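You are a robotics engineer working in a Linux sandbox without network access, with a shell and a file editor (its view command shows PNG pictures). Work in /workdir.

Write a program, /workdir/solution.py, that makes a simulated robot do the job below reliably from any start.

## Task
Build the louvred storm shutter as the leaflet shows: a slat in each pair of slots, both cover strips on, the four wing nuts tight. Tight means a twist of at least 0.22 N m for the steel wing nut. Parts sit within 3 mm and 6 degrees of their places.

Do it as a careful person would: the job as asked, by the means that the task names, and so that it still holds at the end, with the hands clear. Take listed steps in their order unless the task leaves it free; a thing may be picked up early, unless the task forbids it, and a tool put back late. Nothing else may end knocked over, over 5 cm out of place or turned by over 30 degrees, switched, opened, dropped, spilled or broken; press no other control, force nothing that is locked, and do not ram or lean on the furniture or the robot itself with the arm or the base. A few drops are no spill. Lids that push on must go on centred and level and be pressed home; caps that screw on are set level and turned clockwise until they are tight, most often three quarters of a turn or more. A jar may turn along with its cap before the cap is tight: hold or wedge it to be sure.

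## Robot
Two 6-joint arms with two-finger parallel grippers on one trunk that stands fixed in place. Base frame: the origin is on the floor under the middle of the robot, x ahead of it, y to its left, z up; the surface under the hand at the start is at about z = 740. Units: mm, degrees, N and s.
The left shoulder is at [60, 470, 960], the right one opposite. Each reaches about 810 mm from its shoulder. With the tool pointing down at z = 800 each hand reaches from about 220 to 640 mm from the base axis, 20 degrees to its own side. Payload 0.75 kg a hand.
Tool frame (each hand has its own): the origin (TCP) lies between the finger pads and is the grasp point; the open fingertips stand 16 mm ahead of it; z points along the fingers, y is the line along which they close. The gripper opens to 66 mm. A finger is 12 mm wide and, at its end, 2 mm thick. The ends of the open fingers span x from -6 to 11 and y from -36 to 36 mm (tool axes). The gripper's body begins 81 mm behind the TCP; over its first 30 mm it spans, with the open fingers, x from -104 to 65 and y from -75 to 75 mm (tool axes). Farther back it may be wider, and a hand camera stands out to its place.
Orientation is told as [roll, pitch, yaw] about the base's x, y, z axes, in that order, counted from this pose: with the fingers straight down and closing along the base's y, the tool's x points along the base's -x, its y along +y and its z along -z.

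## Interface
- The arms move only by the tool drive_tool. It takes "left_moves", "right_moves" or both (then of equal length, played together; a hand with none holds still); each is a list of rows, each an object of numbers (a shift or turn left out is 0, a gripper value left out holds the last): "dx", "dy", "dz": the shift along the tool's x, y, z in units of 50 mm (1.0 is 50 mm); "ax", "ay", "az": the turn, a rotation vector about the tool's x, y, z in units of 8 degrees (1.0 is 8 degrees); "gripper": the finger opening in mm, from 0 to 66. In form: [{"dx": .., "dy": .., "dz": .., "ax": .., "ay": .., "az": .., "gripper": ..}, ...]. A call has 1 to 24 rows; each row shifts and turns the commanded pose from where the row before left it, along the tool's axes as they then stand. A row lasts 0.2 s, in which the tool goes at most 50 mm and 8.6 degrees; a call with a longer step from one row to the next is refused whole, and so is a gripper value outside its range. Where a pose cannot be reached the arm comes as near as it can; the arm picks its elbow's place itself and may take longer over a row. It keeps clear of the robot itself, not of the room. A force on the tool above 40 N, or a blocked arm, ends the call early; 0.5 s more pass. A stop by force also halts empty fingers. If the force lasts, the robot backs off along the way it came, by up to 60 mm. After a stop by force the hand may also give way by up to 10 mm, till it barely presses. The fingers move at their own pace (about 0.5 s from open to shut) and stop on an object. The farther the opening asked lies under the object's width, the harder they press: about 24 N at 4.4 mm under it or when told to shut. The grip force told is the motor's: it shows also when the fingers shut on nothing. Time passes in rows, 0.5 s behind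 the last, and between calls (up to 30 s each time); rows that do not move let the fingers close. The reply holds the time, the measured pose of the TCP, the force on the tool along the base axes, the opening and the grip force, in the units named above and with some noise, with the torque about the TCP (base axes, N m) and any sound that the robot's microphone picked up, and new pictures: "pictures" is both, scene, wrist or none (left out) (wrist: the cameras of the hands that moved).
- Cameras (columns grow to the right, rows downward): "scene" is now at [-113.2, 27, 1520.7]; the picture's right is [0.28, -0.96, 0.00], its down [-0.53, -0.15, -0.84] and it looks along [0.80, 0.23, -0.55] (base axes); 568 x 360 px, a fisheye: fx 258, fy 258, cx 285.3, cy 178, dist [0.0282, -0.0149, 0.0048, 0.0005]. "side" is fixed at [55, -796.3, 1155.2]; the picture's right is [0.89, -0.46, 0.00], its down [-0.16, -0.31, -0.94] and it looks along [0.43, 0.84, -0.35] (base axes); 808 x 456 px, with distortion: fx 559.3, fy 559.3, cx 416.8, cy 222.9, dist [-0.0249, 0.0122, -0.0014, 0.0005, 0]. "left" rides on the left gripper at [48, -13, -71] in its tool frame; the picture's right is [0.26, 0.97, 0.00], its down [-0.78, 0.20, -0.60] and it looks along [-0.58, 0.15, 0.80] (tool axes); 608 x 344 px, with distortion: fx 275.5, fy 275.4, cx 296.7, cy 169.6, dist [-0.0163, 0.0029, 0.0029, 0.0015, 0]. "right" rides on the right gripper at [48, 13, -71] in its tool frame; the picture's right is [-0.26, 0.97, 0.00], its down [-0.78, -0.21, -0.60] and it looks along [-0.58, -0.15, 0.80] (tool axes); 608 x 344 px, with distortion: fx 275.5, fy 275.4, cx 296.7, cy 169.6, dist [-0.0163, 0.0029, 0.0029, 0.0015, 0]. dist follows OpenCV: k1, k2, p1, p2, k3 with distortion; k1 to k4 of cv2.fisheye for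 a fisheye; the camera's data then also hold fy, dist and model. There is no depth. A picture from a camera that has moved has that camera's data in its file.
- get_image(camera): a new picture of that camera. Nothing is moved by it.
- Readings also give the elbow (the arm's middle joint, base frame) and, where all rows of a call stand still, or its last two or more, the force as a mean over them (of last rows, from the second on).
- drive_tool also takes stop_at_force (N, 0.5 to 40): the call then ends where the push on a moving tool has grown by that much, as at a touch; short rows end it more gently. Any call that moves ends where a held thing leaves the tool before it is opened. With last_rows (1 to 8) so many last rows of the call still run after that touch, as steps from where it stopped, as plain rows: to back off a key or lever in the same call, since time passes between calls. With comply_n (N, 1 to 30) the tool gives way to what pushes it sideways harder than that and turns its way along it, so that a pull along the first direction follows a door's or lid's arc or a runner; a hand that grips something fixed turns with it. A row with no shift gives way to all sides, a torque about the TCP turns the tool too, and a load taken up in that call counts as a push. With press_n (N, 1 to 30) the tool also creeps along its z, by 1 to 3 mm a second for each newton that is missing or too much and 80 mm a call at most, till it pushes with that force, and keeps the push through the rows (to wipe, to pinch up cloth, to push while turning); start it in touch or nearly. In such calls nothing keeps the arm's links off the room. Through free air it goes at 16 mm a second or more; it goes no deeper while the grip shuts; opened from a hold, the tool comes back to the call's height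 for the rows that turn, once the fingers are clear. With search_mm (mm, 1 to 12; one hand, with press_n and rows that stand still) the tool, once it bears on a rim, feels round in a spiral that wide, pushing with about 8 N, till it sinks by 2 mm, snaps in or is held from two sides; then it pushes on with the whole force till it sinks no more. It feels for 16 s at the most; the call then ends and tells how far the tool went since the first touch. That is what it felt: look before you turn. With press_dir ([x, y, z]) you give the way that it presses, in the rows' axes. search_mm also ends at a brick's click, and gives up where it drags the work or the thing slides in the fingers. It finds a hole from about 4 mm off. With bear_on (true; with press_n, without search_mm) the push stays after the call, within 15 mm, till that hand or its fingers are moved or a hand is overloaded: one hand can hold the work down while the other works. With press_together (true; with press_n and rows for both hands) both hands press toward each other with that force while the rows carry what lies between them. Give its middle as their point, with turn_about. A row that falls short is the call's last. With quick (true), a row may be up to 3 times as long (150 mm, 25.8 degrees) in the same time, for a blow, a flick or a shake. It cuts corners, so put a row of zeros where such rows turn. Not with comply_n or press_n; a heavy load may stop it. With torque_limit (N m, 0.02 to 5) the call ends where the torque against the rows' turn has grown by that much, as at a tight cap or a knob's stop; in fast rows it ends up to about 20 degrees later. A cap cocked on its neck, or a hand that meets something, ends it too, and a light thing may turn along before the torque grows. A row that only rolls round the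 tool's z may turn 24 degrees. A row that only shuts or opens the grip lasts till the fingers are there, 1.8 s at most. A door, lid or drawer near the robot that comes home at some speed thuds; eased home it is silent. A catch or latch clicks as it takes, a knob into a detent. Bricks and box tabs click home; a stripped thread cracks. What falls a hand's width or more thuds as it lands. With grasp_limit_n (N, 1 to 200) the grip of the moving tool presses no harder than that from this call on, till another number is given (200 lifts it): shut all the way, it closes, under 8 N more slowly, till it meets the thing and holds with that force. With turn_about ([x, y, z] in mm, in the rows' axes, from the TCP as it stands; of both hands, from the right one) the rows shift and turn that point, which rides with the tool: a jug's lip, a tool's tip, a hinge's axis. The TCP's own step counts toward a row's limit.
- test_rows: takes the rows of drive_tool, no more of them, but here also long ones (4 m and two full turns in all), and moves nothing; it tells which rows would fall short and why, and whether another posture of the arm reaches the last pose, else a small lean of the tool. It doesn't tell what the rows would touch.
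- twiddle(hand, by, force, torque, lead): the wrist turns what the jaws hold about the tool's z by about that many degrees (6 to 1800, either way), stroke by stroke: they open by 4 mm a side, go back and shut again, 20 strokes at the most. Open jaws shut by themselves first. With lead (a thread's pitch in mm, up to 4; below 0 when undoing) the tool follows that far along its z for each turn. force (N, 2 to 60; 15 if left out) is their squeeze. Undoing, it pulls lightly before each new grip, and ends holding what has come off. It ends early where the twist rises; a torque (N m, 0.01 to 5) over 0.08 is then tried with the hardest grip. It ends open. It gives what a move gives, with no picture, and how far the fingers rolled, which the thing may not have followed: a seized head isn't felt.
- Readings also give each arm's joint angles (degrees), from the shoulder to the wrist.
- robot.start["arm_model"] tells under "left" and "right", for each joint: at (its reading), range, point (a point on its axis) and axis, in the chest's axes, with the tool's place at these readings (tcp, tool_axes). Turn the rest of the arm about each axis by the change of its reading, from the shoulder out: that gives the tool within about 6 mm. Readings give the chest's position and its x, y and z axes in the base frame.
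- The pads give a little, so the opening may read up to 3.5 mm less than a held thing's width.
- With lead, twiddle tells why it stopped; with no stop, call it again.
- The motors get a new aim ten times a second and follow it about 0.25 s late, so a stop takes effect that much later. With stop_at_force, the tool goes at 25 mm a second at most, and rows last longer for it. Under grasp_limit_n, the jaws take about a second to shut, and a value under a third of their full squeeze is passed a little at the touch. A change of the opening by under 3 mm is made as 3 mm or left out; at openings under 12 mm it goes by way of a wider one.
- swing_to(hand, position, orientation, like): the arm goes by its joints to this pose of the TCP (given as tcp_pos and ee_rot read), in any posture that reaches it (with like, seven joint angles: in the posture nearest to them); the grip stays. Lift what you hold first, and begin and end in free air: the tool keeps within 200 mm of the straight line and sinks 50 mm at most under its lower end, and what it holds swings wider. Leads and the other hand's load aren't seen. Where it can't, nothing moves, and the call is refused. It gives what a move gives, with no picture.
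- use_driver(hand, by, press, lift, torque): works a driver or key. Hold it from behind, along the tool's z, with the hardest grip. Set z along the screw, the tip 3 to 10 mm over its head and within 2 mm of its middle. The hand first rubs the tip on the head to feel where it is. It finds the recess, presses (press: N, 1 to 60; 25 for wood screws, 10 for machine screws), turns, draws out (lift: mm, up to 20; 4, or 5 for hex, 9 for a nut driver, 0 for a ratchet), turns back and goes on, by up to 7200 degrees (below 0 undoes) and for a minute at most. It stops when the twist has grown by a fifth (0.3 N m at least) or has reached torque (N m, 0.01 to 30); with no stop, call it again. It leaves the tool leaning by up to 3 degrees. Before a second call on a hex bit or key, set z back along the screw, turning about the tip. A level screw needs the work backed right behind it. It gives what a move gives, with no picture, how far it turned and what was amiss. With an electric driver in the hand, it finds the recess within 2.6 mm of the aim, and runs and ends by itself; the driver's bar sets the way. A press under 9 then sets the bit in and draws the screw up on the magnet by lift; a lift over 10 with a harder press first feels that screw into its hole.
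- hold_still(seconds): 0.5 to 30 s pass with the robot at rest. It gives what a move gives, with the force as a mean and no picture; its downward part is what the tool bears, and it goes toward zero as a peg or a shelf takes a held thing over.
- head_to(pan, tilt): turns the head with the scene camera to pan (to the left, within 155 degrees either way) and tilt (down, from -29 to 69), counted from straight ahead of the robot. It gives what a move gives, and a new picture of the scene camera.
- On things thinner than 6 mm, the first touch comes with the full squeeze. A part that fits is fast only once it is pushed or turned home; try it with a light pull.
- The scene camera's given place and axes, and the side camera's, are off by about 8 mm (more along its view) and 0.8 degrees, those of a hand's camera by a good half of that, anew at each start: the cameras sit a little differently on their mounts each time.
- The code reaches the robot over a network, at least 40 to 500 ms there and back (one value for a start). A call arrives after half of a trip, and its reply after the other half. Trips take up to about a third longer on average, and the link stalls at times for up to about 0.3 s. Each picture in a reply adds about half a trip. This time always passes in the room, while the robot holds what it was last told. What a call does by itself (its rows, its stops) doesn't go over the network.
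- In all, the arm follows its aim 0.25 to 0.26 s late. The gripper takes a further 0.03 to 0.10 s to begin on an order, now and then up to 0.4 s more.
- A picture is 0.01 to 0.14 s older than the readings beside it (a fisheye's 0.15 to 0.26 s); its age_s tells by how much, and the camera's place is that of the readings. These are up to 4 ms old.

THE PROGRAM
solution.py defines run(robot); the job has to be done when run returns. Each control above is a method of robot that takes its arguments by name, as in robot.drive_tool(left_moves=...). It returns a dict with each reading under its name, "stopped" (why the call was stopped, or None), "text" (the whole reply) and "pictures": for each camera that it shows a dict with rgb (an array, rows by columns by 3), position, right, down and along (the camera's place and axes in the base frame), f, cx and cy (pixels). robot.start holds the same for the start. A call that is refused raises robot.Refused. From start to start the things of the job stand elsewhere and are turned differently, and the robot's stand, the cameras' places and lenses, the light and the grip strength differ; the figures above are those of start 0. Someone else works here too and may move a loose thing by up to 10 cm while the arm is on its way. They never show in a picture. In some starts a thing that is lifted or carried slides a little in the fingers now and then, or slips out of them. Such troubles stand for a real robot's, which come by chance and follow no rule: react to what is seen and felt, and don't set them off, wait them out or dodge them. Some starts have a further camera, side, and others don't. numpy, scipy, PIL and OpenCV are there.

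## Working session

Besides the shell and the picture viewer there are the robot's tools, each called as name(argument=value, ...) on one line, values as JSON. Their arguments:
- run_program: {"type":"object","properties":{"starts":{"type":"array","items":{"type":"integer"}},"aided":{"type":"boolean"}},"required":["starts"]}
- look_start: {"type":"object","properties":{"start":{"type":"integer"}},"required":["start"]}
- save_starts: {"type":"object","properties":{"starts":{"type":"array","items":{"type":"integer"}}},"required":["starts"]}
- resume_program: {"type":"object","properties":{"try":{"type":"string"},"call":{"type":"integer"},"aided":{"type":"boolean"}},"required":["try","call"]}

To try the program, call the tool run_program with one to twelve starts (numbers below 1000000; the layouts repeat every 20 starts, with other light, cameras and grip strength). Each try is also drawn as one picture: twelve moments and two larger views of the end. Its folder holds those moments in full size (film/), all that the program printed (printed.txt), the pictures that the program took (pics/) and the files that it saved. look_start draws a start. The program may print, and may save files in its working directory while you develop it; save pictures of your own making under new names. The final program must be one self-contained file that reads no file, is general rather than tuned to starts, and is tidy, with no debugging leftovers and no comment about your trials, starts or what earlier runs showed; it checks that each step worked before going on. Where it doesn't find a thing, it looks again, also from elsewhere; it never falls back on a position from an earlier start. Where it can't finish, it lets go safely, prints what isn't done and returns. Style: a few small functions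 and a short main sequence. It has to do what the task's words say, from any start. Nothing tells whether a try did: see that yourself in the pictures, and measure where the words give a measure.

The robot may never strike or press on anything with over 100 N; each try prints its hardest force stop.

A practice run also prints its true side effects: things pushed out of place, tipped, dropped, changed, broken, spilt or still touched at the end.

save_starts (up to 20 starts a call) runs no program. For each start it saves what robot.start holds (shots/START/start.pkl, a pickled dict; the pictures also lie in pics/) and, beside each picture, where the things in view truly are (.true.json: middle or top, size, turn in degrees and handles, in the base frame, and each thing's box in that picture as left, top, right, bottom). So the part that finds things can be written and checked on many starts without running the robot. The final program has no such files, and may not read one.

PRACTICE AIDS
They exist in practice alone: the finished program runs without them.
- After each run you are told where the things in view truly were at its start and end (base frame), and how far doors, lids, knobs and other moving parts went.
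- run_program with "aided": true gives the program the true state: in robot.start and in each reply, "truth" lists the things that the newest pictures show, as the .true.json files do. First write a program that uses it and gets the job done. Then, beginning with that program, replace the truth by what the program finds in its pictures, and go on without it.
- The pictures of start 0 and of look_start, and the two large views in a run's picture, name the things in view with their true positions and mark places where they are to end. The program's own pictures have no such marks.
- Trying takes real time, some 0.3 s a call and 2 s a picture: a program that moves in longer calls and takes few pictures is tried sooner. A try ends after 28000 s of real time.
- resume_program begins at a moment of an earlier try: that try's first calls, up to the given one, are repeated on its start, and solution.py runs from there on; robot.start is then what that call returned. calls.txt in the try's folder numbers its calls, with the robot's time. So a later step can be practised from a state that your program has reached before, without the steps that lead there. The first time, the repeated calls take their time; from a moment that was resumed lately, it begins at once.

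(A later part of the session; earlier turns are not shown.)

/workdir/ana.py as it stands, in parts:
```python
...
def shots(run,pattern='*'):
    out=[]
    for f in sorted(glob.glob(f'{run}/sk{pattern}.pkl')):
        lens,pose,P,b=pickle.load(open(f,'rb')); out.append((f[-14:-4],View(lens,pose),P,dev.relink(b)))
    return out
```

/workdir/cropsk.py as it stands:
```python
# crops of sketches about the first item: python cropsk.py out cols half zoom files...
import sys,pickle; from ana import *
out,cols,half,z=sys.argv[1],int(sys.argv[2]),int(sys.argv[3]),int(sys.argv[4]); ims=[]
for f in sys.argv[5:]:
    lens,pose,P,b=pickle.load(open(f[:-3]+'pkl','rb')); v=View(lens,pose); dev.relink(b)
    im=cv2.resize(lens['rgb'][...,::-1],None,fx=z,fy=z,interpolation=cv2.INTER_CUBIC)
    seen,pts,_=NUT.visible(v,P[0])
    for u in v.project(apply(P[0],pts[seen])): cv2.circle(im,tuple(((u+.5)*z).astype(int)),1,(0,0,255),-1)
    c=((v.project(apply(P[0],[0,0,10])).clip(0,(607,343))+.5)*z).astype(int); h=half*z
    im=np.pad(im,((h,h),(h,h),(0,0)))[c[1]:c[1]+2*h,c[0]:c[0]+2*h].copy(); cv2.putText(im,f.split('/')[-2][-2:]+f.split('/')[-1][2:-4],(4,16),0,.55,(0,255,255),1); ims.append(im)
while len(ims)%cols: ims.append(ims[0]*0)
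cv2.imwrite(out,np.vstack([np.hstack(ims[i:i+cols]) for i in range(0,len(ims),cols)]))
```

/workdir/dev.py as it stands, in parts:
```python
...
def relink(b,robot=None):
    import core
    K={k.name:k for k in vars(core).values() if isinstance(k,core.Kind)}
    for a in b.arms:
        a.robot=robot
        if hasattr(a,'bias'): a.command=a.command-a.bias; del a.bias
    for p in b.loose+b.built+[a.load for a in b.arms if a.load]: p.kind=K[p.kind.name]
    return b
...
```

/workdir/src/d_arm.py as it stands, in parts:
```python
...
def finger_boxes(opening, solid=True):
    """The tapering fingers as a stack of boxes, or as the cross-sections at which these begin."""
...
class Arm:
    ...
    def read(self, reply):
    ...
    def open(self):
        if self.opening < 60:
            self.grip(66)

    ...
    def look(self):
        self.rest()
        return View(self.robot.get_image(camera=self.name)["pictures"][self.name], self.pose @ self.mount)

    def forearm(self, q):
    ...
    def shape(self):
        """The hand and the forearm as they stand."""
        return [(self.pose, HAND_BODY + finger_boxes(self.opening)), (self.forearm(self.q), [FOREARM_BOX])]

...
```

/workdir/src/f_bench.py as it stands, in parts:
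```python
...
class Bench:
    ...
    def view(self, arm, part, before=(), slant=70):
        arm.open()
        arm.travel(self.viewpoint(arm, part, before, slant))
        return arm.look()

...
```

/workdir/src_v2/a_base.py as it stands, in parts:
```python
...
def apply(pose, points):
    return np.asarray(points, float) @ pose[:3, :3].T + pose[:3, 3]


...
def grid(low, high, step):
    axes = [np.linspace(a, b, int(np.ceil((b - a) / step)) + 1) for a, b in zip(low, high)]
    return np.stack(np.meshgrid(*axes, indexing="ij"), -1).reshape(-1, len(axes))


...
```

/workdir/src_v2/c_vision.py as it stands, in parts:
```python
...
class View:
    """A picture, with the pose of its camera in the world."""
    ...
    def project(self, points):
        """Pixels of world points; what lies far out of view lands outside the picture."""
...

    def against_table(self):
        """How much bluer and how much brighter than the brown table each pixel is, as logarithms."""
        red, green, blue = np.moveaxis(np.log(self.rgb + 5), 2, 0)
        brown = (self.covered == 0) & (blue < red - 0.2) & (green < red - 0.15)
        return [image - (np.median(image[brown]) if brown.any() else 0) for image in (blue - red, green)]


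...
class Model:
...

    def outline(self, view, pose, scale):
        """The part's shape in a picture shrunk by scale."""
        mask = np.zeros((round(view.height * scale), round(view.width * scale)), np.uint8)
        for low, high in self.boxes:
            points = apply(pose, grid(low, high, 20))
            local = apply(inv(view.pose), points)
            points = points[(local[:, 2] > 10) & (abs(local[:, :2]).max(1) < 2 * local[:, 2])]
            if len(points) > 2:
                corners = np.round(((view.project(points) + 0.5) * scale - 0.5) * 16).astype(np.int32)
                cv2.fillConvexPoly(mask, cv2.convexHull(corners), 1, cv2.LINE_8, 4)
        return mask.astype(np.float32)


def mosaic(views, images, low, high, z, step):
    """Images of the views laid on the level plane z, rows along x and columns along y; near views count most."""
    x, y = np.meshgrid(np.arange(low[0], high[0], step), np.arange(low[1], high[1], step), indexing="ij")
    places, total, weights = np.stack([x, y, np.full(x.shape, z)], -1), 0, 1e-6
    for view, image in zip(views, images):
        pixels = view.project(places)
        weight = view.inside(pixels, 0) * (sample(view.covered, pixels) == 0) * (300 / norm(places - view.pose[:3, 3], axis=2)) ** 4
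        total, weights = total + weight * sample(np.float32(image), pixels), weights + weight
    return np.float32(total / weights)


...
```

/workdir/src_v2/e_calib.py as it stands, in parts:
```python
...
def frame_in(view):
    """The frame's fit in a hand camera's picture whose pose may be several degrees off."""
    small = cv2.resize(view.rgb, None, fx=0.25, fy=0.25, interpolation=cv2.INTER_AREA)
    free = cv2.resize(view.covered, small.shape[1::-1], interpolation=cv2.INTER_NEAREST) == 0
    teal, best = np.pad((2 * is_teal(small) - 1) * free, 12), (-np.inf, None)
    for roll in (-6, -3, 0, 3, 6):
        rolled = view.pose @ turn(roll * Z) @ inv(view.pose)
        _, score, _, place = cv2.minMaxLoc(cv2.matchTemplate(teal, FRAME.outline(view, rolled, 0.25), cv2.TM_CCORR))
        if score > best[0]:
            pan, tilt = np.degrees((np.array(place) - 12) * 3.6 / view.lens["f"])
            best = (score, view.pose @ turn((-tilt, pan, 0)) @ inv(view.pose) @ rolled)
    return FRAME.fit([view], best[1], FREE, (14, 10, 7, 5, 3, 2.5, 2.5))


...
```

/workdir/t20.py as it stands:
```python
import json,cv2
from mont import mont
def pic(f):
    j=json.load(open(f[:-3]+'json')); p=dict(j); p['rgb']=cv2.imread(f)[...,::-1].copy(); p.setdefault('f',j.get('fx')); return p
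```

View /workdir/v/a.png

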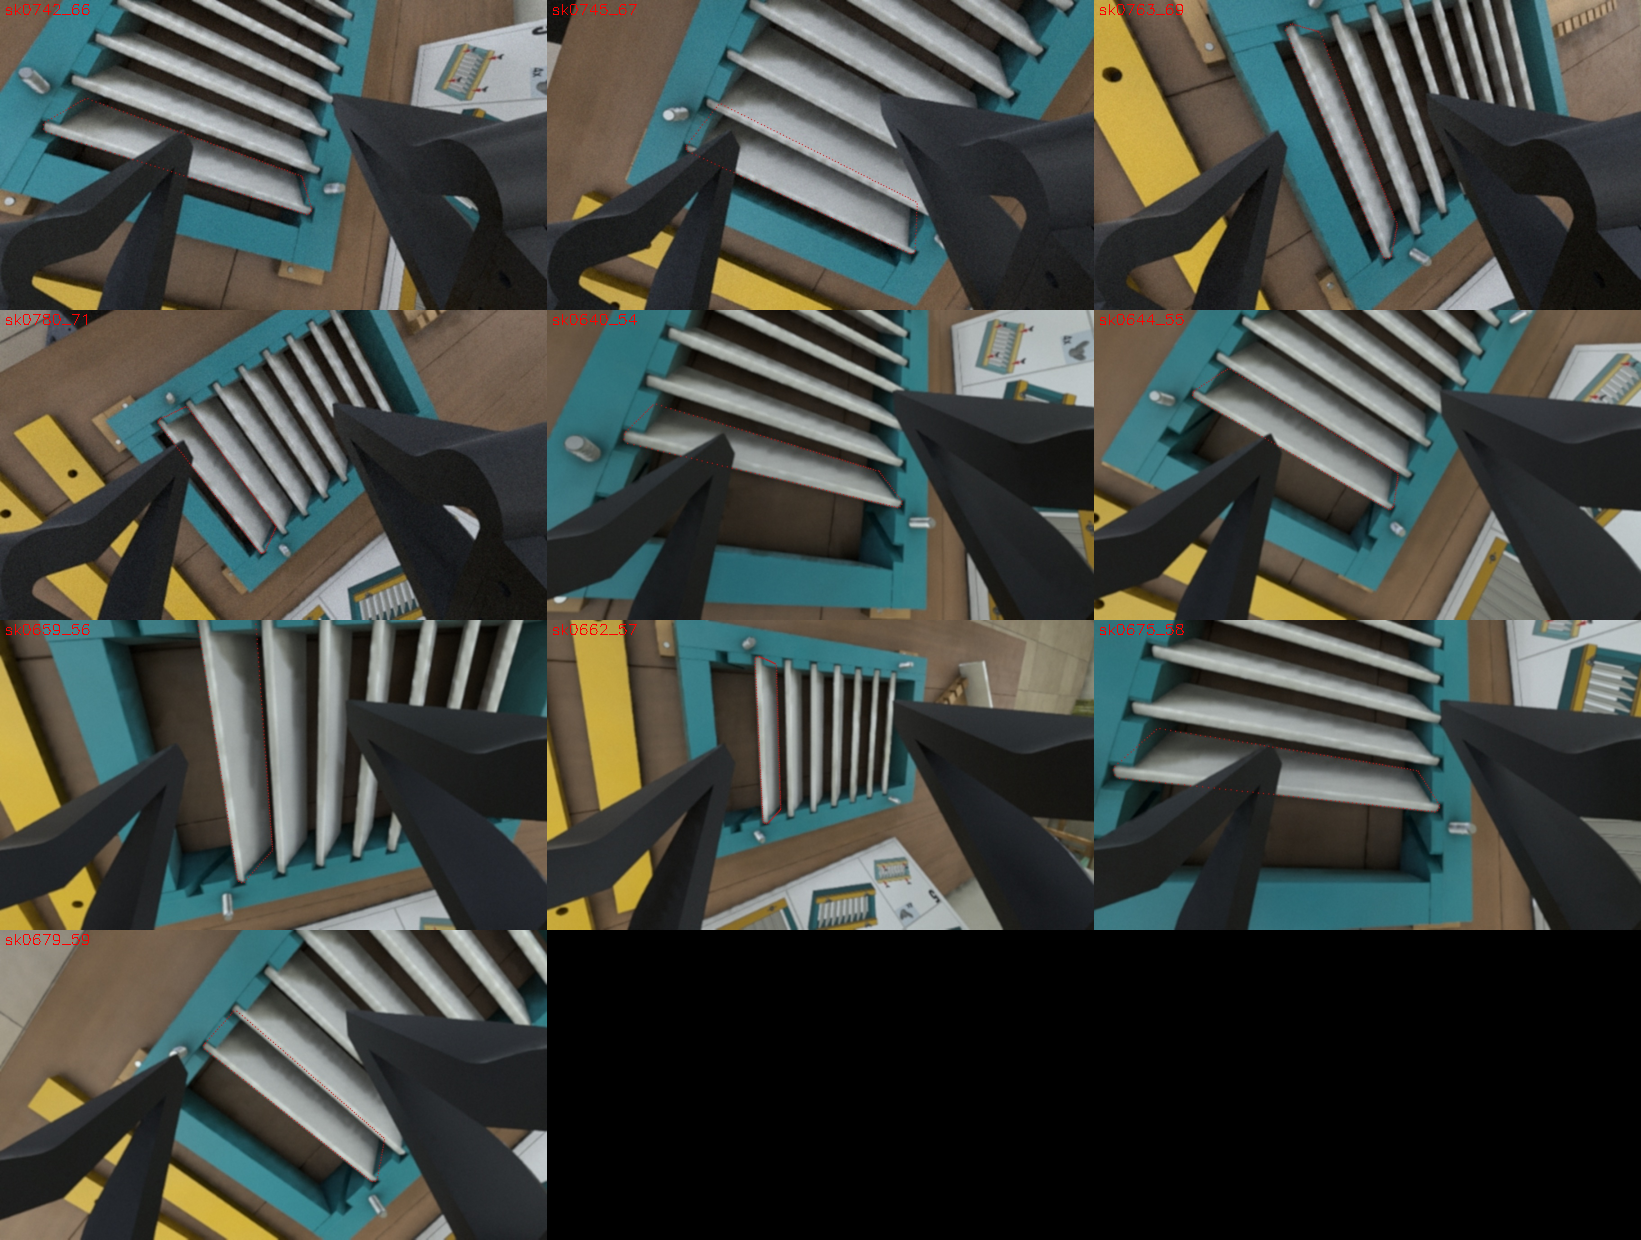

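```bash
cd /workdir && export OMP_NUM_THREADS=1 OPENBLAS_NUM_THREADS=1 && cat > t32.py <<'EOF'
from ana import *
ims=[]
for st in range(12):
    run=f'runs/024_start{st}'
    calls=[int(l[1:l.index(']')]) for l in open(run+'/log.txt') if 'seated slat' in l]
    n,v,P,b=shots(run,f'{calls[-1]:04d}_*')[-1]
    soft=cv2.GaussianBlur(v.rgb,(0,0),1.2)
    fing=np.zeros(v.covered.shape,bool); fing[300:340,560:600]=True
    if 'x':
        r=np.log(soft[...,0]+5)-np.log(soft[...,2]+5)
    im=v.lens['rgb'][...,::-1].copy(); im[v.covered>0]=im[v.covered>0]//2+(0,0,110)
    k=((r.clip(-.4,.6)+.4)*255).astype(np.uint8); k=cv2.applyColorMap(k,cv2.COLORMAP_JET); k[soft.max(2)>85]=128
    ims.append(cv2.resize(np.hstack([im,k]),None,fx=.5,fy=.5,interpolation=cv2.INTER_AREA))
cv2.imwrite('v/a.png',np.vstack([np.hstack(ims[i:i+2]) for i in range(0,12,2)]))
EOF
python t32.py
```

```text
(no output)
```

View /workdir/v/a.png

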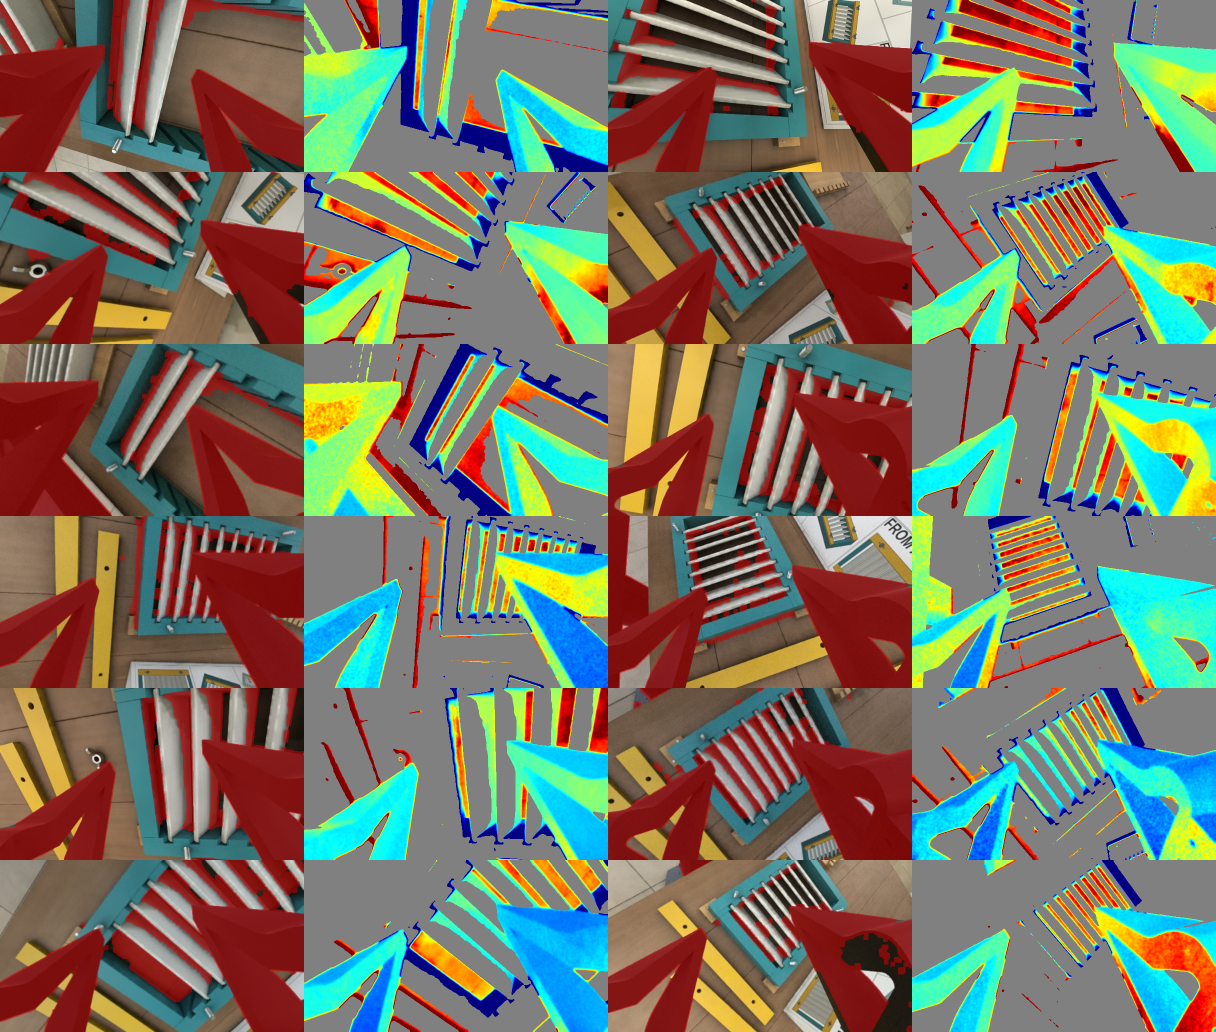

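```bash
cd /workdir && export OMP_NUM_THREADS=1 OPENBLAS_NUM_THREADS=1 && python - <<'EOF'
def sub(f,a,b):
    s=open(f).read(); assert s.count(a)==1,(f,a,s.count(a)); open(f,'w').write(s.replace(a,b))
f='src/c_vision.py'
s=open(f).read()
i=s.index('\n    def outline'); j=s.index('\n\ndef mosaic')
s=s[:i]+s[j:]
s=s.replace('''    def against_table(self):''','''    def outline(self, things, scale=1.0):
        """The shape of things, each a pose and its boxes, in the picture shrunk by scale."""
        mask = np.zeros((round(self.height * scale), round(self.width * scale)), np.uint8)
        for pose, boxes in things:
            for low, high in boxes:
                points = apply(pose, grid(low, high, 10))
                local = apply(inv(self.pose), points)
                points = points[(local[:, 2] > 3) & (abs(local[:, :2]).max(1) < 2 * local[:, 2])]
                if len(points) > 2:
                    corners = np.round(((self.project(points) + 0.5) * scale - 0.5) * 16).astype(np.int32)
                    cv2.fillConvexPoly(mask, cv2.convexHull(corners), 1, cv2.LINE_8, 4)
        return mask

    def against_table(self):''')
open(f,'w').write(s)
sub('src/e_calib.py','FRAME.outline(view, rolled, 0.25)','np.float32(view.outline([(rolled, FRAME_BARS)], 0.25))')
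sub('src/d_arm.py','''        return View(self.robot.get_image(camera=self.name)["pictures"][self.name], self.pose @ self.mount)
''','''        view = View(self.robot.get_image(camera=self.name)["pictures"][self.name], self.pose @ self.mount)
        view.covered &= cv2.dilate(view.outline([(self.pose, finger_boxes(self.opening)), *self.other.shape()]), np.ones((17, 17)))
        return view
''')
s=open('ana.py').read()
s=s.replace('''out.append((f[-14:-4],View(lens,pose),P,dev.relink(b)))''','''out.append((f.split('/')[-1][:-4],masked(View(lens,pose),b),P,dev.relink(b)))''')
s+='''def viewer(v,b): return min(b.arms,key=lambda a:norm((a.pose@a.mount-v.pose)[:3,3]))
def masked(v,b):
    a=viewer(v,b); v.all_black=v.covered.copy()
    v.covered&=cv2.dilate(v.outline([(a.pose,finger_boxes(a.opening)),*a.other.shape()]),np.ones((17,17))); return v
'''
open('ana.py','w').write(s)
EOF
cat > t32.py <<'EOF'
from ana import *
ims=[]
for st in range(12):
    run=f'runs/024_start{st}'
    calls=[int(l[1:l.index(']')]) for l in open(run+'/log.txt') if ('seated slat' if st%3 else 'hold slat') in l]
    n,v,P,b=shots(run,f'{calls[-1]:04d}_*')[-1]
    im=v.lens['rgb'][...,::-1].copy(); im[v.covered>0]=im[v.covered>0]//2+(0,0,110)
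    ims.append(cv2.resize(im,None,fx=.66,fy=.66,interpolation=cv2.INTER_AREA))
cv2.imwrite('v/a.png',np.vstack([np.hstack(ims[i:i+3]) for i in range(0,12,3)]))
EOF
python t32.py; sed -n '/^\[9[0-9][0-9]\]/p;/^\[10[0-9][0-9]\]/p' runs/024_start11/log.txt | cut -c1-150 | head -40
```

```text
[905] frame [-1.2  -0.28 -0.14 -0.   -0.    0.11] 63 0.04
[905] seated cover strip [-0.4   0.03  0.15 -0.36 -0.   -0.1 ] 291 0.98
[905] checkpoint strip1 905
[909] last look wing nut [-0.14  0.1   0.    0.   -0.   -0.18] 54 1.0 1.0 grip [15.  0. 10.  0.  0.  0.] 0.36
[914] down [-1.08 -0.15 -1.84  0.06 -0.   -0.22] [-0.5  0.6  1.1]
[917] grip wing nut right [ 0.07 -0.59 -0.05  0.06 -0.09 -0.22] 2.4 32.6 [-0.2 -0.2  0.6]
[930] hold wing nut right [-0.55 -0.02  1.08 -0.34  0.98 -0.09] 51 0.82 0.82
[932] laid [-0.3   2.09  3.39  0.73  0.14  0.04] [-0.2 -0.3  0.3]
[938] last look wing nut [-0.12  0.16 -0.   -0.    0.   -0.35] 57 0.95 0.97 grip [-14.67   0.     8.21   0.   -21.    -0.  ] 2.25
[941] down [-0.17 -0.95  0.75  0.35  0.08  0.04] [ 0.4 -1.   0.5]
[947] grip wing nut left [ 0.39 -0.22  0.49 -0.14  0.08  0.33] 2.4 33.1 [-0.8  2.5 -0.5]
[958] hold wing nut left [ 3.54 -0.79  9.8   0.24  6.14  0.16] 45 0.41 0.45
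[961] hold wing nut left [ 2.74 -1.04  9.47  0.83  6.06  0.15] 50 0.48 0.51
[964] hold wing nut left [ 3.34 -0.83  9.38  0.86  6.57  0.12] 49 0.49 0.49
[967] hold wing nut left [ 3.   -1.05  9.35  0.57  6.7   0.22] 51 0.48 0.49
[967] FAILED fit_nut (108, 120) the wing nut is not to be seen in the hand
[979] hold wing nut left [ 4.34 -1.41  8.23  0.77  4.32  0.4 ] 56 0.56 0.57
[979] frame [-1.21  0.1  -0.23 -0.02  0.    0.07] 96 0.0
[986] mouth None True [ 0.41 -0.01  0.31 -0.21 -0.08  0.18]
[987] carry [ 1.94 -0.18  5.34 -0.21 -0.5   0.03] [ 0.7 -0.9  2.5]
[988] carry [ 2.76  1.24  4.82  0.1  -0.61  0.23] [-3.2  2.3  2.3]
[989] carry [-0.19  0.95 -0.81  0.19 -0.12  0.11] [ 5.  -4.1 -0.9]
[989] pull 3.37 64.63
[1002] mouth None True [ 0.35  0.29  0.09 -0.04 -0.01 -0.15]
[1003] carry [ 1.3   0.35  5.21  0.14 -0.31 -0.22] [-1.3  1.6  2.5]
[1004] carry [ 1.67  1.55  5.22  0.21 -0.62  0.1 ] [-2.6  1.5  0.5]
[1005] carry [-1.53  0.68 -3.01  0.01  0.35 -0.22] [ 0.6 -0.1 -1.6]
[1005] pull 0.78 65.02
[1006] carry [ 0.06 -0.68 -0.41 -0.18 -0.1   0.04] [ 2.9 -2.4  0.3]
[1013] frame [-1.21  0.31 -0.01  0.   -0.    0.18] 18 0.0
[1013] on stud [ 0.03  0.51  0.56 -0.04  0.04 69.89] 63.06 21 0.29 0.36
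[1017] frame [-1.21 -0.01 -0.18  0.02 -0.    0.14] 99 0.0
[1017] on stud [  0.09   0.11  -0.32   0.03   0.03 165.54] 62.18 14 0.22 0.25
[1021] frame [-1.5  -0.11 -0.03 -0.    0.    0.13] 31 0.5
[1021] on stud [ 0.63 -0.31 -1.88  0.09  0.06 73.07] 60.62 26 0.42 0.45
[1021] FAILED fit_nut (108, 120) the wing nut is not on its stud
[1086] last look wing nut [ 0.56 -0.33 -0.   -0.   -0.    0.09] 61 0.97 0.98 grip [-15.   0.  10.   0.  -0. 180.] 0.39
[1090] down [-0.17  1.79 -2.9  -0.45  0.03  0.02] [0.4 0.3 0.6]
[1096] grip wing nut right [ 0.11 -0.08  0.07  0.15  0.    0.13] 2.4 33.2 [-1.1  0.7  0.5]
```

View /workdir/v/a.png

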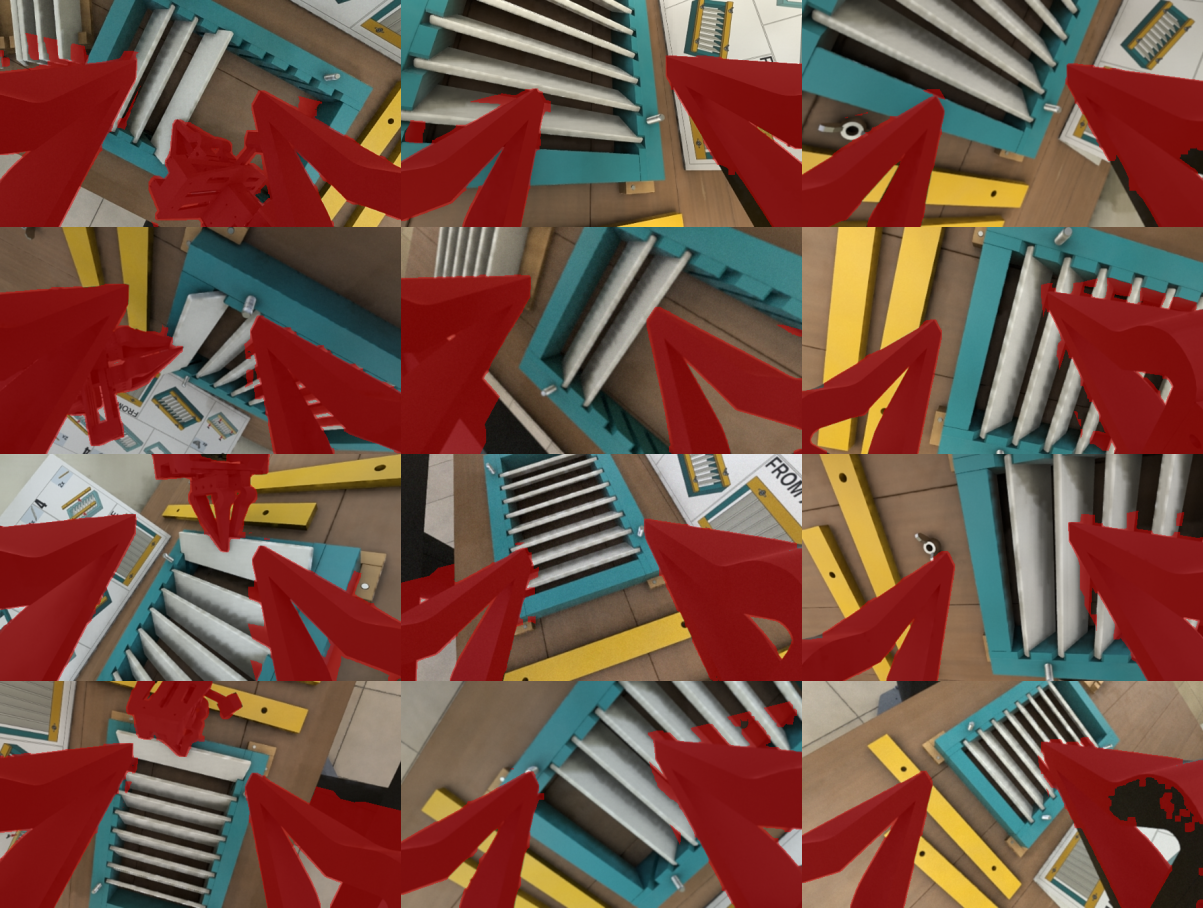

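```bash
cd /workdir && export OMP_NUM_THREADS=1 OPENBLAS_NUM_THREADS=1 && python cropsk.py v/a.png 5 36 4 runs/024_start11/sk09[3-9]*.jpg runs/024_start11/sk10[0-2]*.jpg runs/024_start11/sk11[3-6]*.jpg; grep -h "hold wing" runs/024_start*/log.txt | cut -d' ' -f5- | cut -c1-90 | awk '{printf "%s%s", $0, (NR%2?"  |  ":"\n")}'
```

```text
right [ 0.22 -0.08  0.98  0.13 -1.98 -0.07] 73 0.76 0.78  |  left [ 0.19  0.43  2.19 -0.73  1.27 -0.18] 54 0.83 0.87
right [-1.42  0.18  0.71 -0.06  0.61  0.15] 79 0.79 0.86  |  right [-1.58  0.06 -0.76 -0.2  -1.65  0.22] 32 0.69 0.8
left [-0.83 -0.64  1.09  0.11  3.14  0.07] 83 0.87 0.93  |  right [ 0.22 -0.51  0.23  0.16 -1.39  0.04] 74 0.84 0.89
right [-0.55 -0.02  1.08 -0.34  0.98 -0.09] 51 0.82 0.82  |  left [ 3.54 -0.79  9.8   0.24  6.14  0.16] 45 0.41 0.45
left [ 2.74 -1.04  9.47  0.83  6.06  0.15] 50 0.48 0.51  |  left [ 3.34 -0.83  9.38  0.86  6.57  0.12] 49 0.49 0.49
left [ 3.   -1.05  9.35  0.57  6.7   0.22] 51 0.48 0.49  |  left [ 4.34 -1.41  8.23  0.77  4.32  0.4 ] 56 0.56 0.57
right [ 0.43  0.33  0.11 -0.37  2.3   0.21] 27 0.67 0.73  |  left [ 0.79  0.42  1.07 -0.67 -1.2  -0.26] 92 0.89 0.96
right [ 4.45  2.7   7.94 -1.13 -2.99  0.59] 37 0.38 0.4  |  right [ 8.51  1.92  7.02 -0.7  -2.43  0.18] 41 0.32 0.39
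right [-2.38  1.82  8.67 -0.93 -3.3   0.41] 45 0.47 0.49  |  right [-0.76  1.39  8.98 -0.75 -4.01  0.3 ] 43 0.43 0.48
right [ 4.56  1.83  6.23 -0.76 -0.79  0.32] 48 0.41 0.48  |  right [ 7.32  2.18  8.74 -0.72 -5.1   0.23] 41 0.39 0.41
right [ 5.85  1.58  5.71 -0.53 -2.9   0.38] 48 0.41 0.44  |  right [10.1   0.32  3.02 -0.08 -1.27 -0.06] 49 0.45 0.47
right [-4.35  1.03  9.17 -0.42 -3.77  0.18] 44 0.43 0.48  |  right [ 5.68  0.43  6.21 -0.26 -2.77  0.15] 49 0.41 0.48
right [-0.05  1.63  8.81 -0.7  -3.84  0.44] 54 0.49 0.55  |  right [-1.17  1.47  8.47 -0.65 -5.96  0.42] 52 0.54 0.55
right [-0.1  -0.28  1.54 -0.88 -0.96  0.01] 89 0.96 0.97  |  left [ 1.3  -0.02  0.51 -0.43 -2.29 -0.08] 96 0.88 0.95
right [ 0.68  0.28  1.1  -0.26  2.34 -0.01] 30 0.57 0.68  |  left [ 1.08 -0.17  0.7  -0.15 -2.14 -0.2 ] 87 0.94 0.97
right [-0.65  0.36  1.53 -0.56  0.84  0.24] 44 0.63 0.67  |  right [-0.09 -0.23  1.73  0.06 -2.52 -0.32] 31 1.0 1.0
right [ 0.15 -0.04  0.78  0.11  0.75 -0.08] 27 0.52 0.61  |  right [ 0.23 -0.06  0.94  0.17  0.3  -0.06] 28 0.67 0.74
right [-0.39  0.41  1.13 -0.23 -0.7   0.07] 88 0.94 0.95  |  right [-0.24 -0.86  0.17  0.07 -0.16 -0.19] 67 0.7 0.75
right [ 0.12 -0.43  1.54  0.33 -0.88 -0.18] 60 0.69 0.77  |  right [-1.1  -0.46  1.98 -0.    2.47  0.02] 88 0.88 0.95
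right [ 0.53 -0.37  2.29 -0.61  1.95 -0.31] 85 0.82 0.84  |  right [-0.85 -0.06  2.14  0.03 -0.08 -0.08] 42 0.72 0.74
right [-0.55 -0.36  1.58  0.11  2.38  0.08] 46 0.65 0.69  |  right [-1.02 -0.13  1.04  0.29  0.89 -0.13] 51 0.79 0.81
right [ 0.7  -0.08  2.16  0.15 -2.45  0.35] 43 0.75 0.8  |  right [-1.11 -0.24  0.22 -0.15  2.44  0.09] 82 0.72 0.82
left [ 0.25  1.64  1.82 -0.89 -2.46 -0.49] 86 0.84 0.89  |  right [ 9.04 -0.73  2.93  0.06 -1.99 -0.02] 49 0.56 0.58
right [-10.61   0.17  -2.1    0.01   1.2   -0.05] 44 0.6 0.62  |  right [-1.04  0.27  0.74 -0.5   1.81 -0.06] 31 0.57 0.58
right [ 1.79  0.11  1.79  0.25 -2.48  0.13] 37 0.96 0.97  |  right [-0.13  0.26  1.69  0.06 -1.74 -0.17] 105 0.89 0.95
right [ 0.07 -0.64  0.22  0.23  1.08 -0.19] 60 0.72 0.72  |  right [-0.    0.13  0.59 -0.12  0.46  0.09] 50 0.75 0.77
right [-0.69 -0.25  1.21 -0.18  2.76 -0.24] 79 0.73 0.78  |  
```

View /workdir/v/a.png

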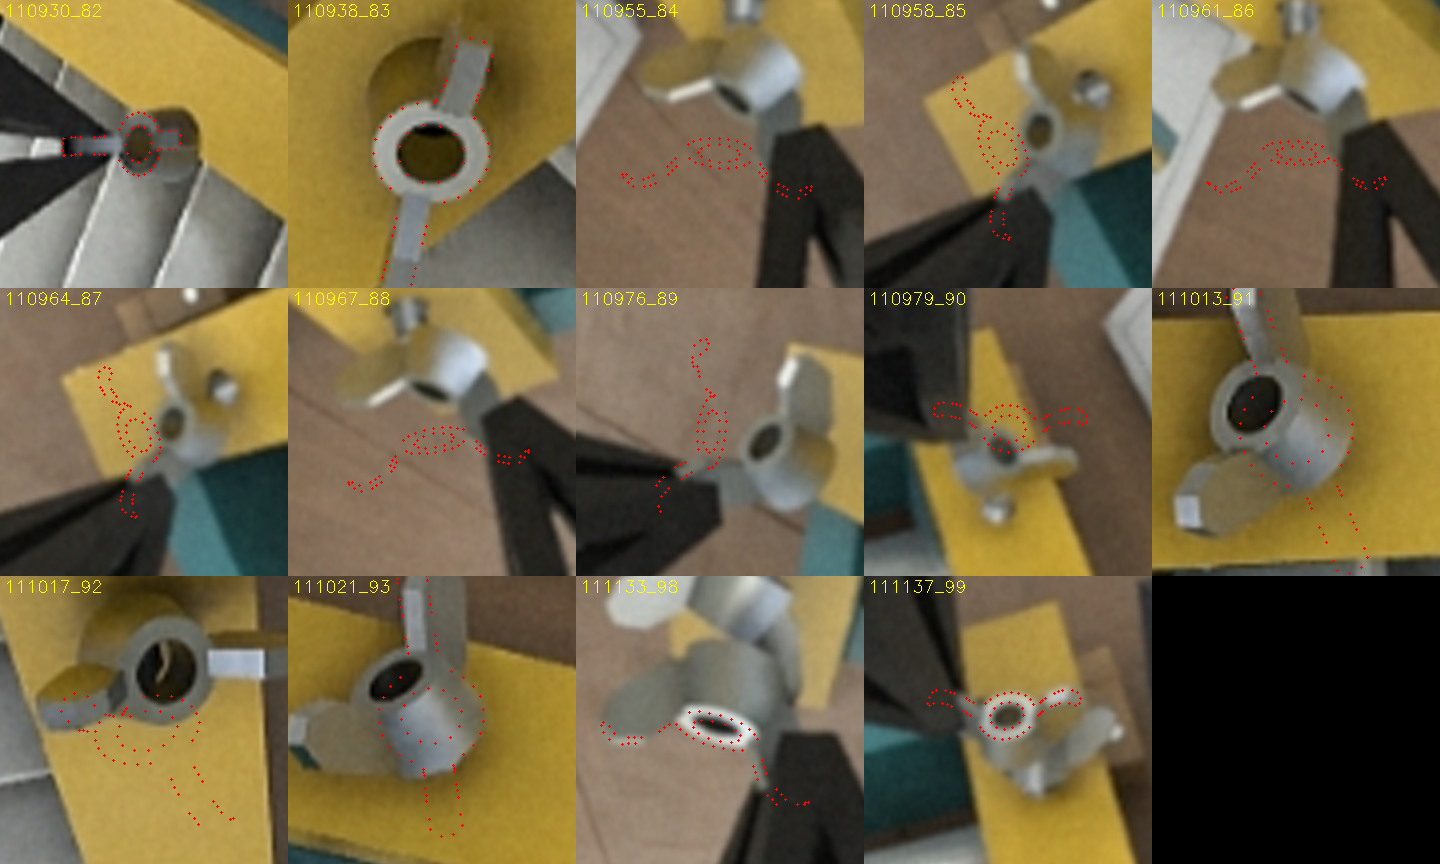

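```bash
cd /workdir && export OMP_NUM_THREADS=1 OPENBLAS_NUM_THREADS=1 && grep -h "fork" runs/024_start*/log.txt | cut -d' ' -f3,4 | sort | uniq -c | tr '\n' ';'; echo; awk '/fork left 3/{c++} c==1' runs/024_start2/log.txt | head -42 | cut -c1-150; echo; awk '/fork right 19/{c++} c==1' runs/024_start1/log.txt | head -36 | grep -v STOP | cut -c1-150;  grep -h "on stud" runs/024_start7/log.txt | cut -c1-100
```

```text
      9 left 0;      1 left 10;      1 left 17;      4 left 31;      1 left 32;      6 left 33;      1 left 9;     14 right 0;      1 right 10;      1 right 18;
[900] fork left 33 16.29
[910] stroke [-0.42  0.92 -0.88 -0.14 -0.13  0.07] True 72.41 0.04 [-1.2  0.9  0.2] 24.5 [-0.81 -2.11 -1.27]
[918] STOP drive_tool stopped in row 17 (left hand): the torque grew by the amount asked; the commanded pose is now the measured one
[918] stroke [ 4.38  0.24 -1.99 -0.04  0.52 -0.27] False -43.26 -0.03 [-0.6  0.1 -0.6] 24.2 [-3.28 16.38 -0.48]
[919]   twist -41.26 -45.29 0.06 [-1.6  3.   4.5] 24.0 0.0 [-2.71 16.07 -1.8 ]
[920]   twist -39.26 -43.11 0.06 [-1.7  3.9  4.5] 24.0 0.1 [-2.08 14.16 -2.24]
[921]   twist -37.26 -41.28 0.01 [-1.4  4.1  4.3] 24.0 0.1 [-2.32 13.82 -2.2 ]
[922]   twist -35.26 -39.59 0.06 [2.3 0.4 3.4] 24.0 0.0 [-2.52 13.67 -2.3 ]
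[923]   twist -33.26 -37.42 0.09 [-0.2  3.6  3.4] 24.0 0.2 [-2.87 13.68 -2.31]
[924]   twist -31.26 -35.35 0.05 [-0.5  2.5  3. ] 24.0 0.0 [-3.17 12.38 -3.2 ]
[925]   twist -29.26 -33.33 0.07 [1.1 1.6 8.9] 24.0 0.3 [-3.53 12.16 -2.51]
[926]   twist -27.26 -31.28 0.04 [0.5 2.6 3.7] 24.0 0.1 [-3.52 11.91 -3.11]
[927]   twist -25.26 -29.54 0.14 [3.  2.2 9.5] 24.0 0.2 [-3.73 11.9  -2.93]
[928]   twist -23.26 -27.2 0.09 [-3.6  3.5  2.1] 24.0 0.1 [-3.83 11.09 -3.98]
[929]   twist -21.26 -25.54 0.11 [1.3 2.  8.2] 24.0 0.2 [-4.41 10.97 -3.35]
[930]   twist -19.26 -23.28 0.09 [ 4.2 -0.2  4.7] 24.0 0.1 [-4.81 10.84 -3.47]
[931]   twist -17.26 -21.4 0.12 [0.  1.7 4.5] 24.0 0.1 [-4.47 10.5  -4.39]
[932]   twist -15.26 -19.17 0.02 [1.7 1.9 9.1] 23.8 0.0 [-5.03 10.28 -4.01]
[933]   twist -13.26 -17.19 0.08 [-1.9  3.9  6. ] 24.0 0.1 [-5.16 10.09 -4.53]
[934]   twist -11.26 -15.23 0.08 [1.  1.8 9.3] 24.0 0.0 [-5.56  9.94 -4.16]
[935]   twist -9.26 -13.17 0.1 [-2.3  4.   5.2] 24.0 0.0 [-5.81  9.43 -4.84]
[936]   twist -7.26 -11.04 0.07 [ 2.  -0.1  8.6] 24.0 0.0 [-6.26  8.94 -4.65]
[937]   twist -5.26 -9.54 0.12 [1.5 0.7 7.1] 24.0 0.1 [-6.59  8.84 -4.79]
[938]   twist -3.26 -7.09 0.06 [-1.6  2.9  6.3] 24.0 0.1 [-6.62  7.92 -5.27]
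[939]   twist -1.26 -5.18 0.01 [-2.   0.9  0.2] 24.0 0.1 [ 4.74 -1.64  2.97]
[940]   twist 0.74 -3.05 0.01 [-1.2  0.4 -2.1] 24.0 0.2 [ 6.98 -0.51  5.26]
[941]   twist 2.74 -1.35 0.08 [ 0.1  0.9 -1.8] 24.0 0.1 [4.51 1.46 3.  ]
[942]   twist 4.74 0.81 0.01 [ 0.8  0.9 -1.1] 24.0 0.0 [2.4  0.26 1.98]
[943]   twist 6.74 3.07 0.02 [ 3.6 -2.3 -0.5] 24.0 0.2 [ 1.64 -0.09  1.49]
[944]   twist 8.74 5.08 0.03 [ 1.3 -1.  -1.2] 24.0 0.0 [1.53 0.41 1.35]
[945]   twist 10.74 6.73 0.01 [-1.1  1.3 -1.1] 24.0 0.1 [ 2.95 -0.13  1.25]
[946]   twist 12.74 8.88 0.02 [ 5.5 -3.6 -1.3] 24.0 0.1 [2.6  0.36 2.45]
[947]   twist 14.74 11.06 0.04 [-1.5  1.  -1.2] 24.0 0.1 [ 1.53 -0.33  0.72]
[948]   twist 16.74 12.46 0.05 [ 5.7 -3.8 -0.6] 24.0 0.1 [0.94 0.48 0.57]
[949]   twist 18.74 14.94 0.04 [ 0.8  0.2 -0.8] 24.0 0.1 [ 1.47 -0.79  0.75]
[950]   twist 20.74 16.77 -0.0 [ 3.7 -3.3 -0.4] 24.0 0.0 [1.08 0.63 0.58]
[951]   twist 22.74 19.02 0.03 [ 1.6 -0.7 -1.1] 24.0 0.0 [ 0.86 -1.    0.53]
[952]   twist 24.74 21.12 0.03 [-0.8 -0.7  0. ] 24.0 0.0 [ 1.37 -0.18 -0.  ]
[953]   twist 26.74 22.61 -0.01 [ 2.2 -1.3  0. ] 24.0 0.0 [ 0.47  0.25 -0.34]
[954]   twist 28.74 25.1 0.05 [ 5.6 -3.3 -0.4] 24.0 0.1 [ 1.67 -1.06  1.22]
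[955]   twist 30.74 26.82 0.07 [-1.2  0.7 -0.3] 24.0 0.0 [1.04 0.14 0.49]
[956]   twist 32.74 29.05 0.04 [ 4.2 -3.9 -0.9] 24.0 0.1 [ 0.88 -0.35  1.15]

[984] on stud [-0.73 -0.33 -1.87 -0.12 -0.08 -1.11] 60.63 66 1.0 1.0
[1464] on stud [-1.32 -1.4   2.32  0.35 -0.14  0.04] 57.62 66 1.0 1.0
[1622] on stud [ 1.09 -0.92  2.43  0.26  0.12  1.02] 64.93 63 1.0 1.0
[1749] on stud [ 0.24 -1.03 -1.09  0.    0.01  3.7 ] 54.28 66 1.0 1.0
[1826] on stud [-0.47 -2.11 -2.02  0.27 -0.11  0.11] 60.48 66 1.0 1.0
[1921] on stud [-1.39 -1.64  0.44  0.25 -0.16  5.25] 55.74 66 1.0 1.0
[1996] on stud [ 0.67 -1.13 -2.99  0.03  0.05  0.37] 59.51 66 1.0 1.0
[2101] on stud [-0.49 -0.16  2.69  0.1  -0.06  3.42] 57.99 64 0.98 0.98
[2166] on stud [-0.71 -0.28 -2.68  0.02 -0.13  6.42] 55.32 26 0.35 0.4
[2170] on stud [-0.37  0.14 -0.34  0.05 -0.05 -0.12] 57.65 59 0.92 0.97
[2195] on stud [ -0.87  -0.01   0.79  -0.11  -0.15 173.95] 57.82 58 0.85 0.88
[2262] on stud [-0.19  1.5   2.4  -0.3  -0.01 -1.53] 60.22 63 0.97 0.98
[2279] on stud [ 0.47  0.54  1.4  -0.14  0.08 -4.11] 60.99 63 1.0 1.0
[2344] on stud [  0.22  -0.34   1.23   0.05  -0.05 151.05] 62.22 27 0.46 0.46
[2347] on stud [-0.09  0.21 -1.28 -0.1   0.04 -0.42] 59.72 54 1.0 1.0
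[2369] on stud [ 0.54  2.12 -0.54 -0.37  0.06 -5.87] 58.55 66 1.0 1.0
[2434] on stud [ 0.84  1.06  1.68 -0.28  0.08  0.31] 60.23 66 1.0 1.0
[2455] on stud [ -0.23   0.31  -1.68  -0.06   0.07 160.99] 57.92 29 0.42 0.48
[2458] on stud [  1.19   0.37   0.1    0.19   0.3  174.3 ] 59.71 66 1.0 1.0
[2525] on stud [-0.01 -0.13 -1.35  0.05  0.02 -0.11] 58.35 56 1.0 1.0
[2547] on stud [ 0.91 -2.1   0.5   0.38  0.07 -1.93] 58.23 61 1.0 1.0
```

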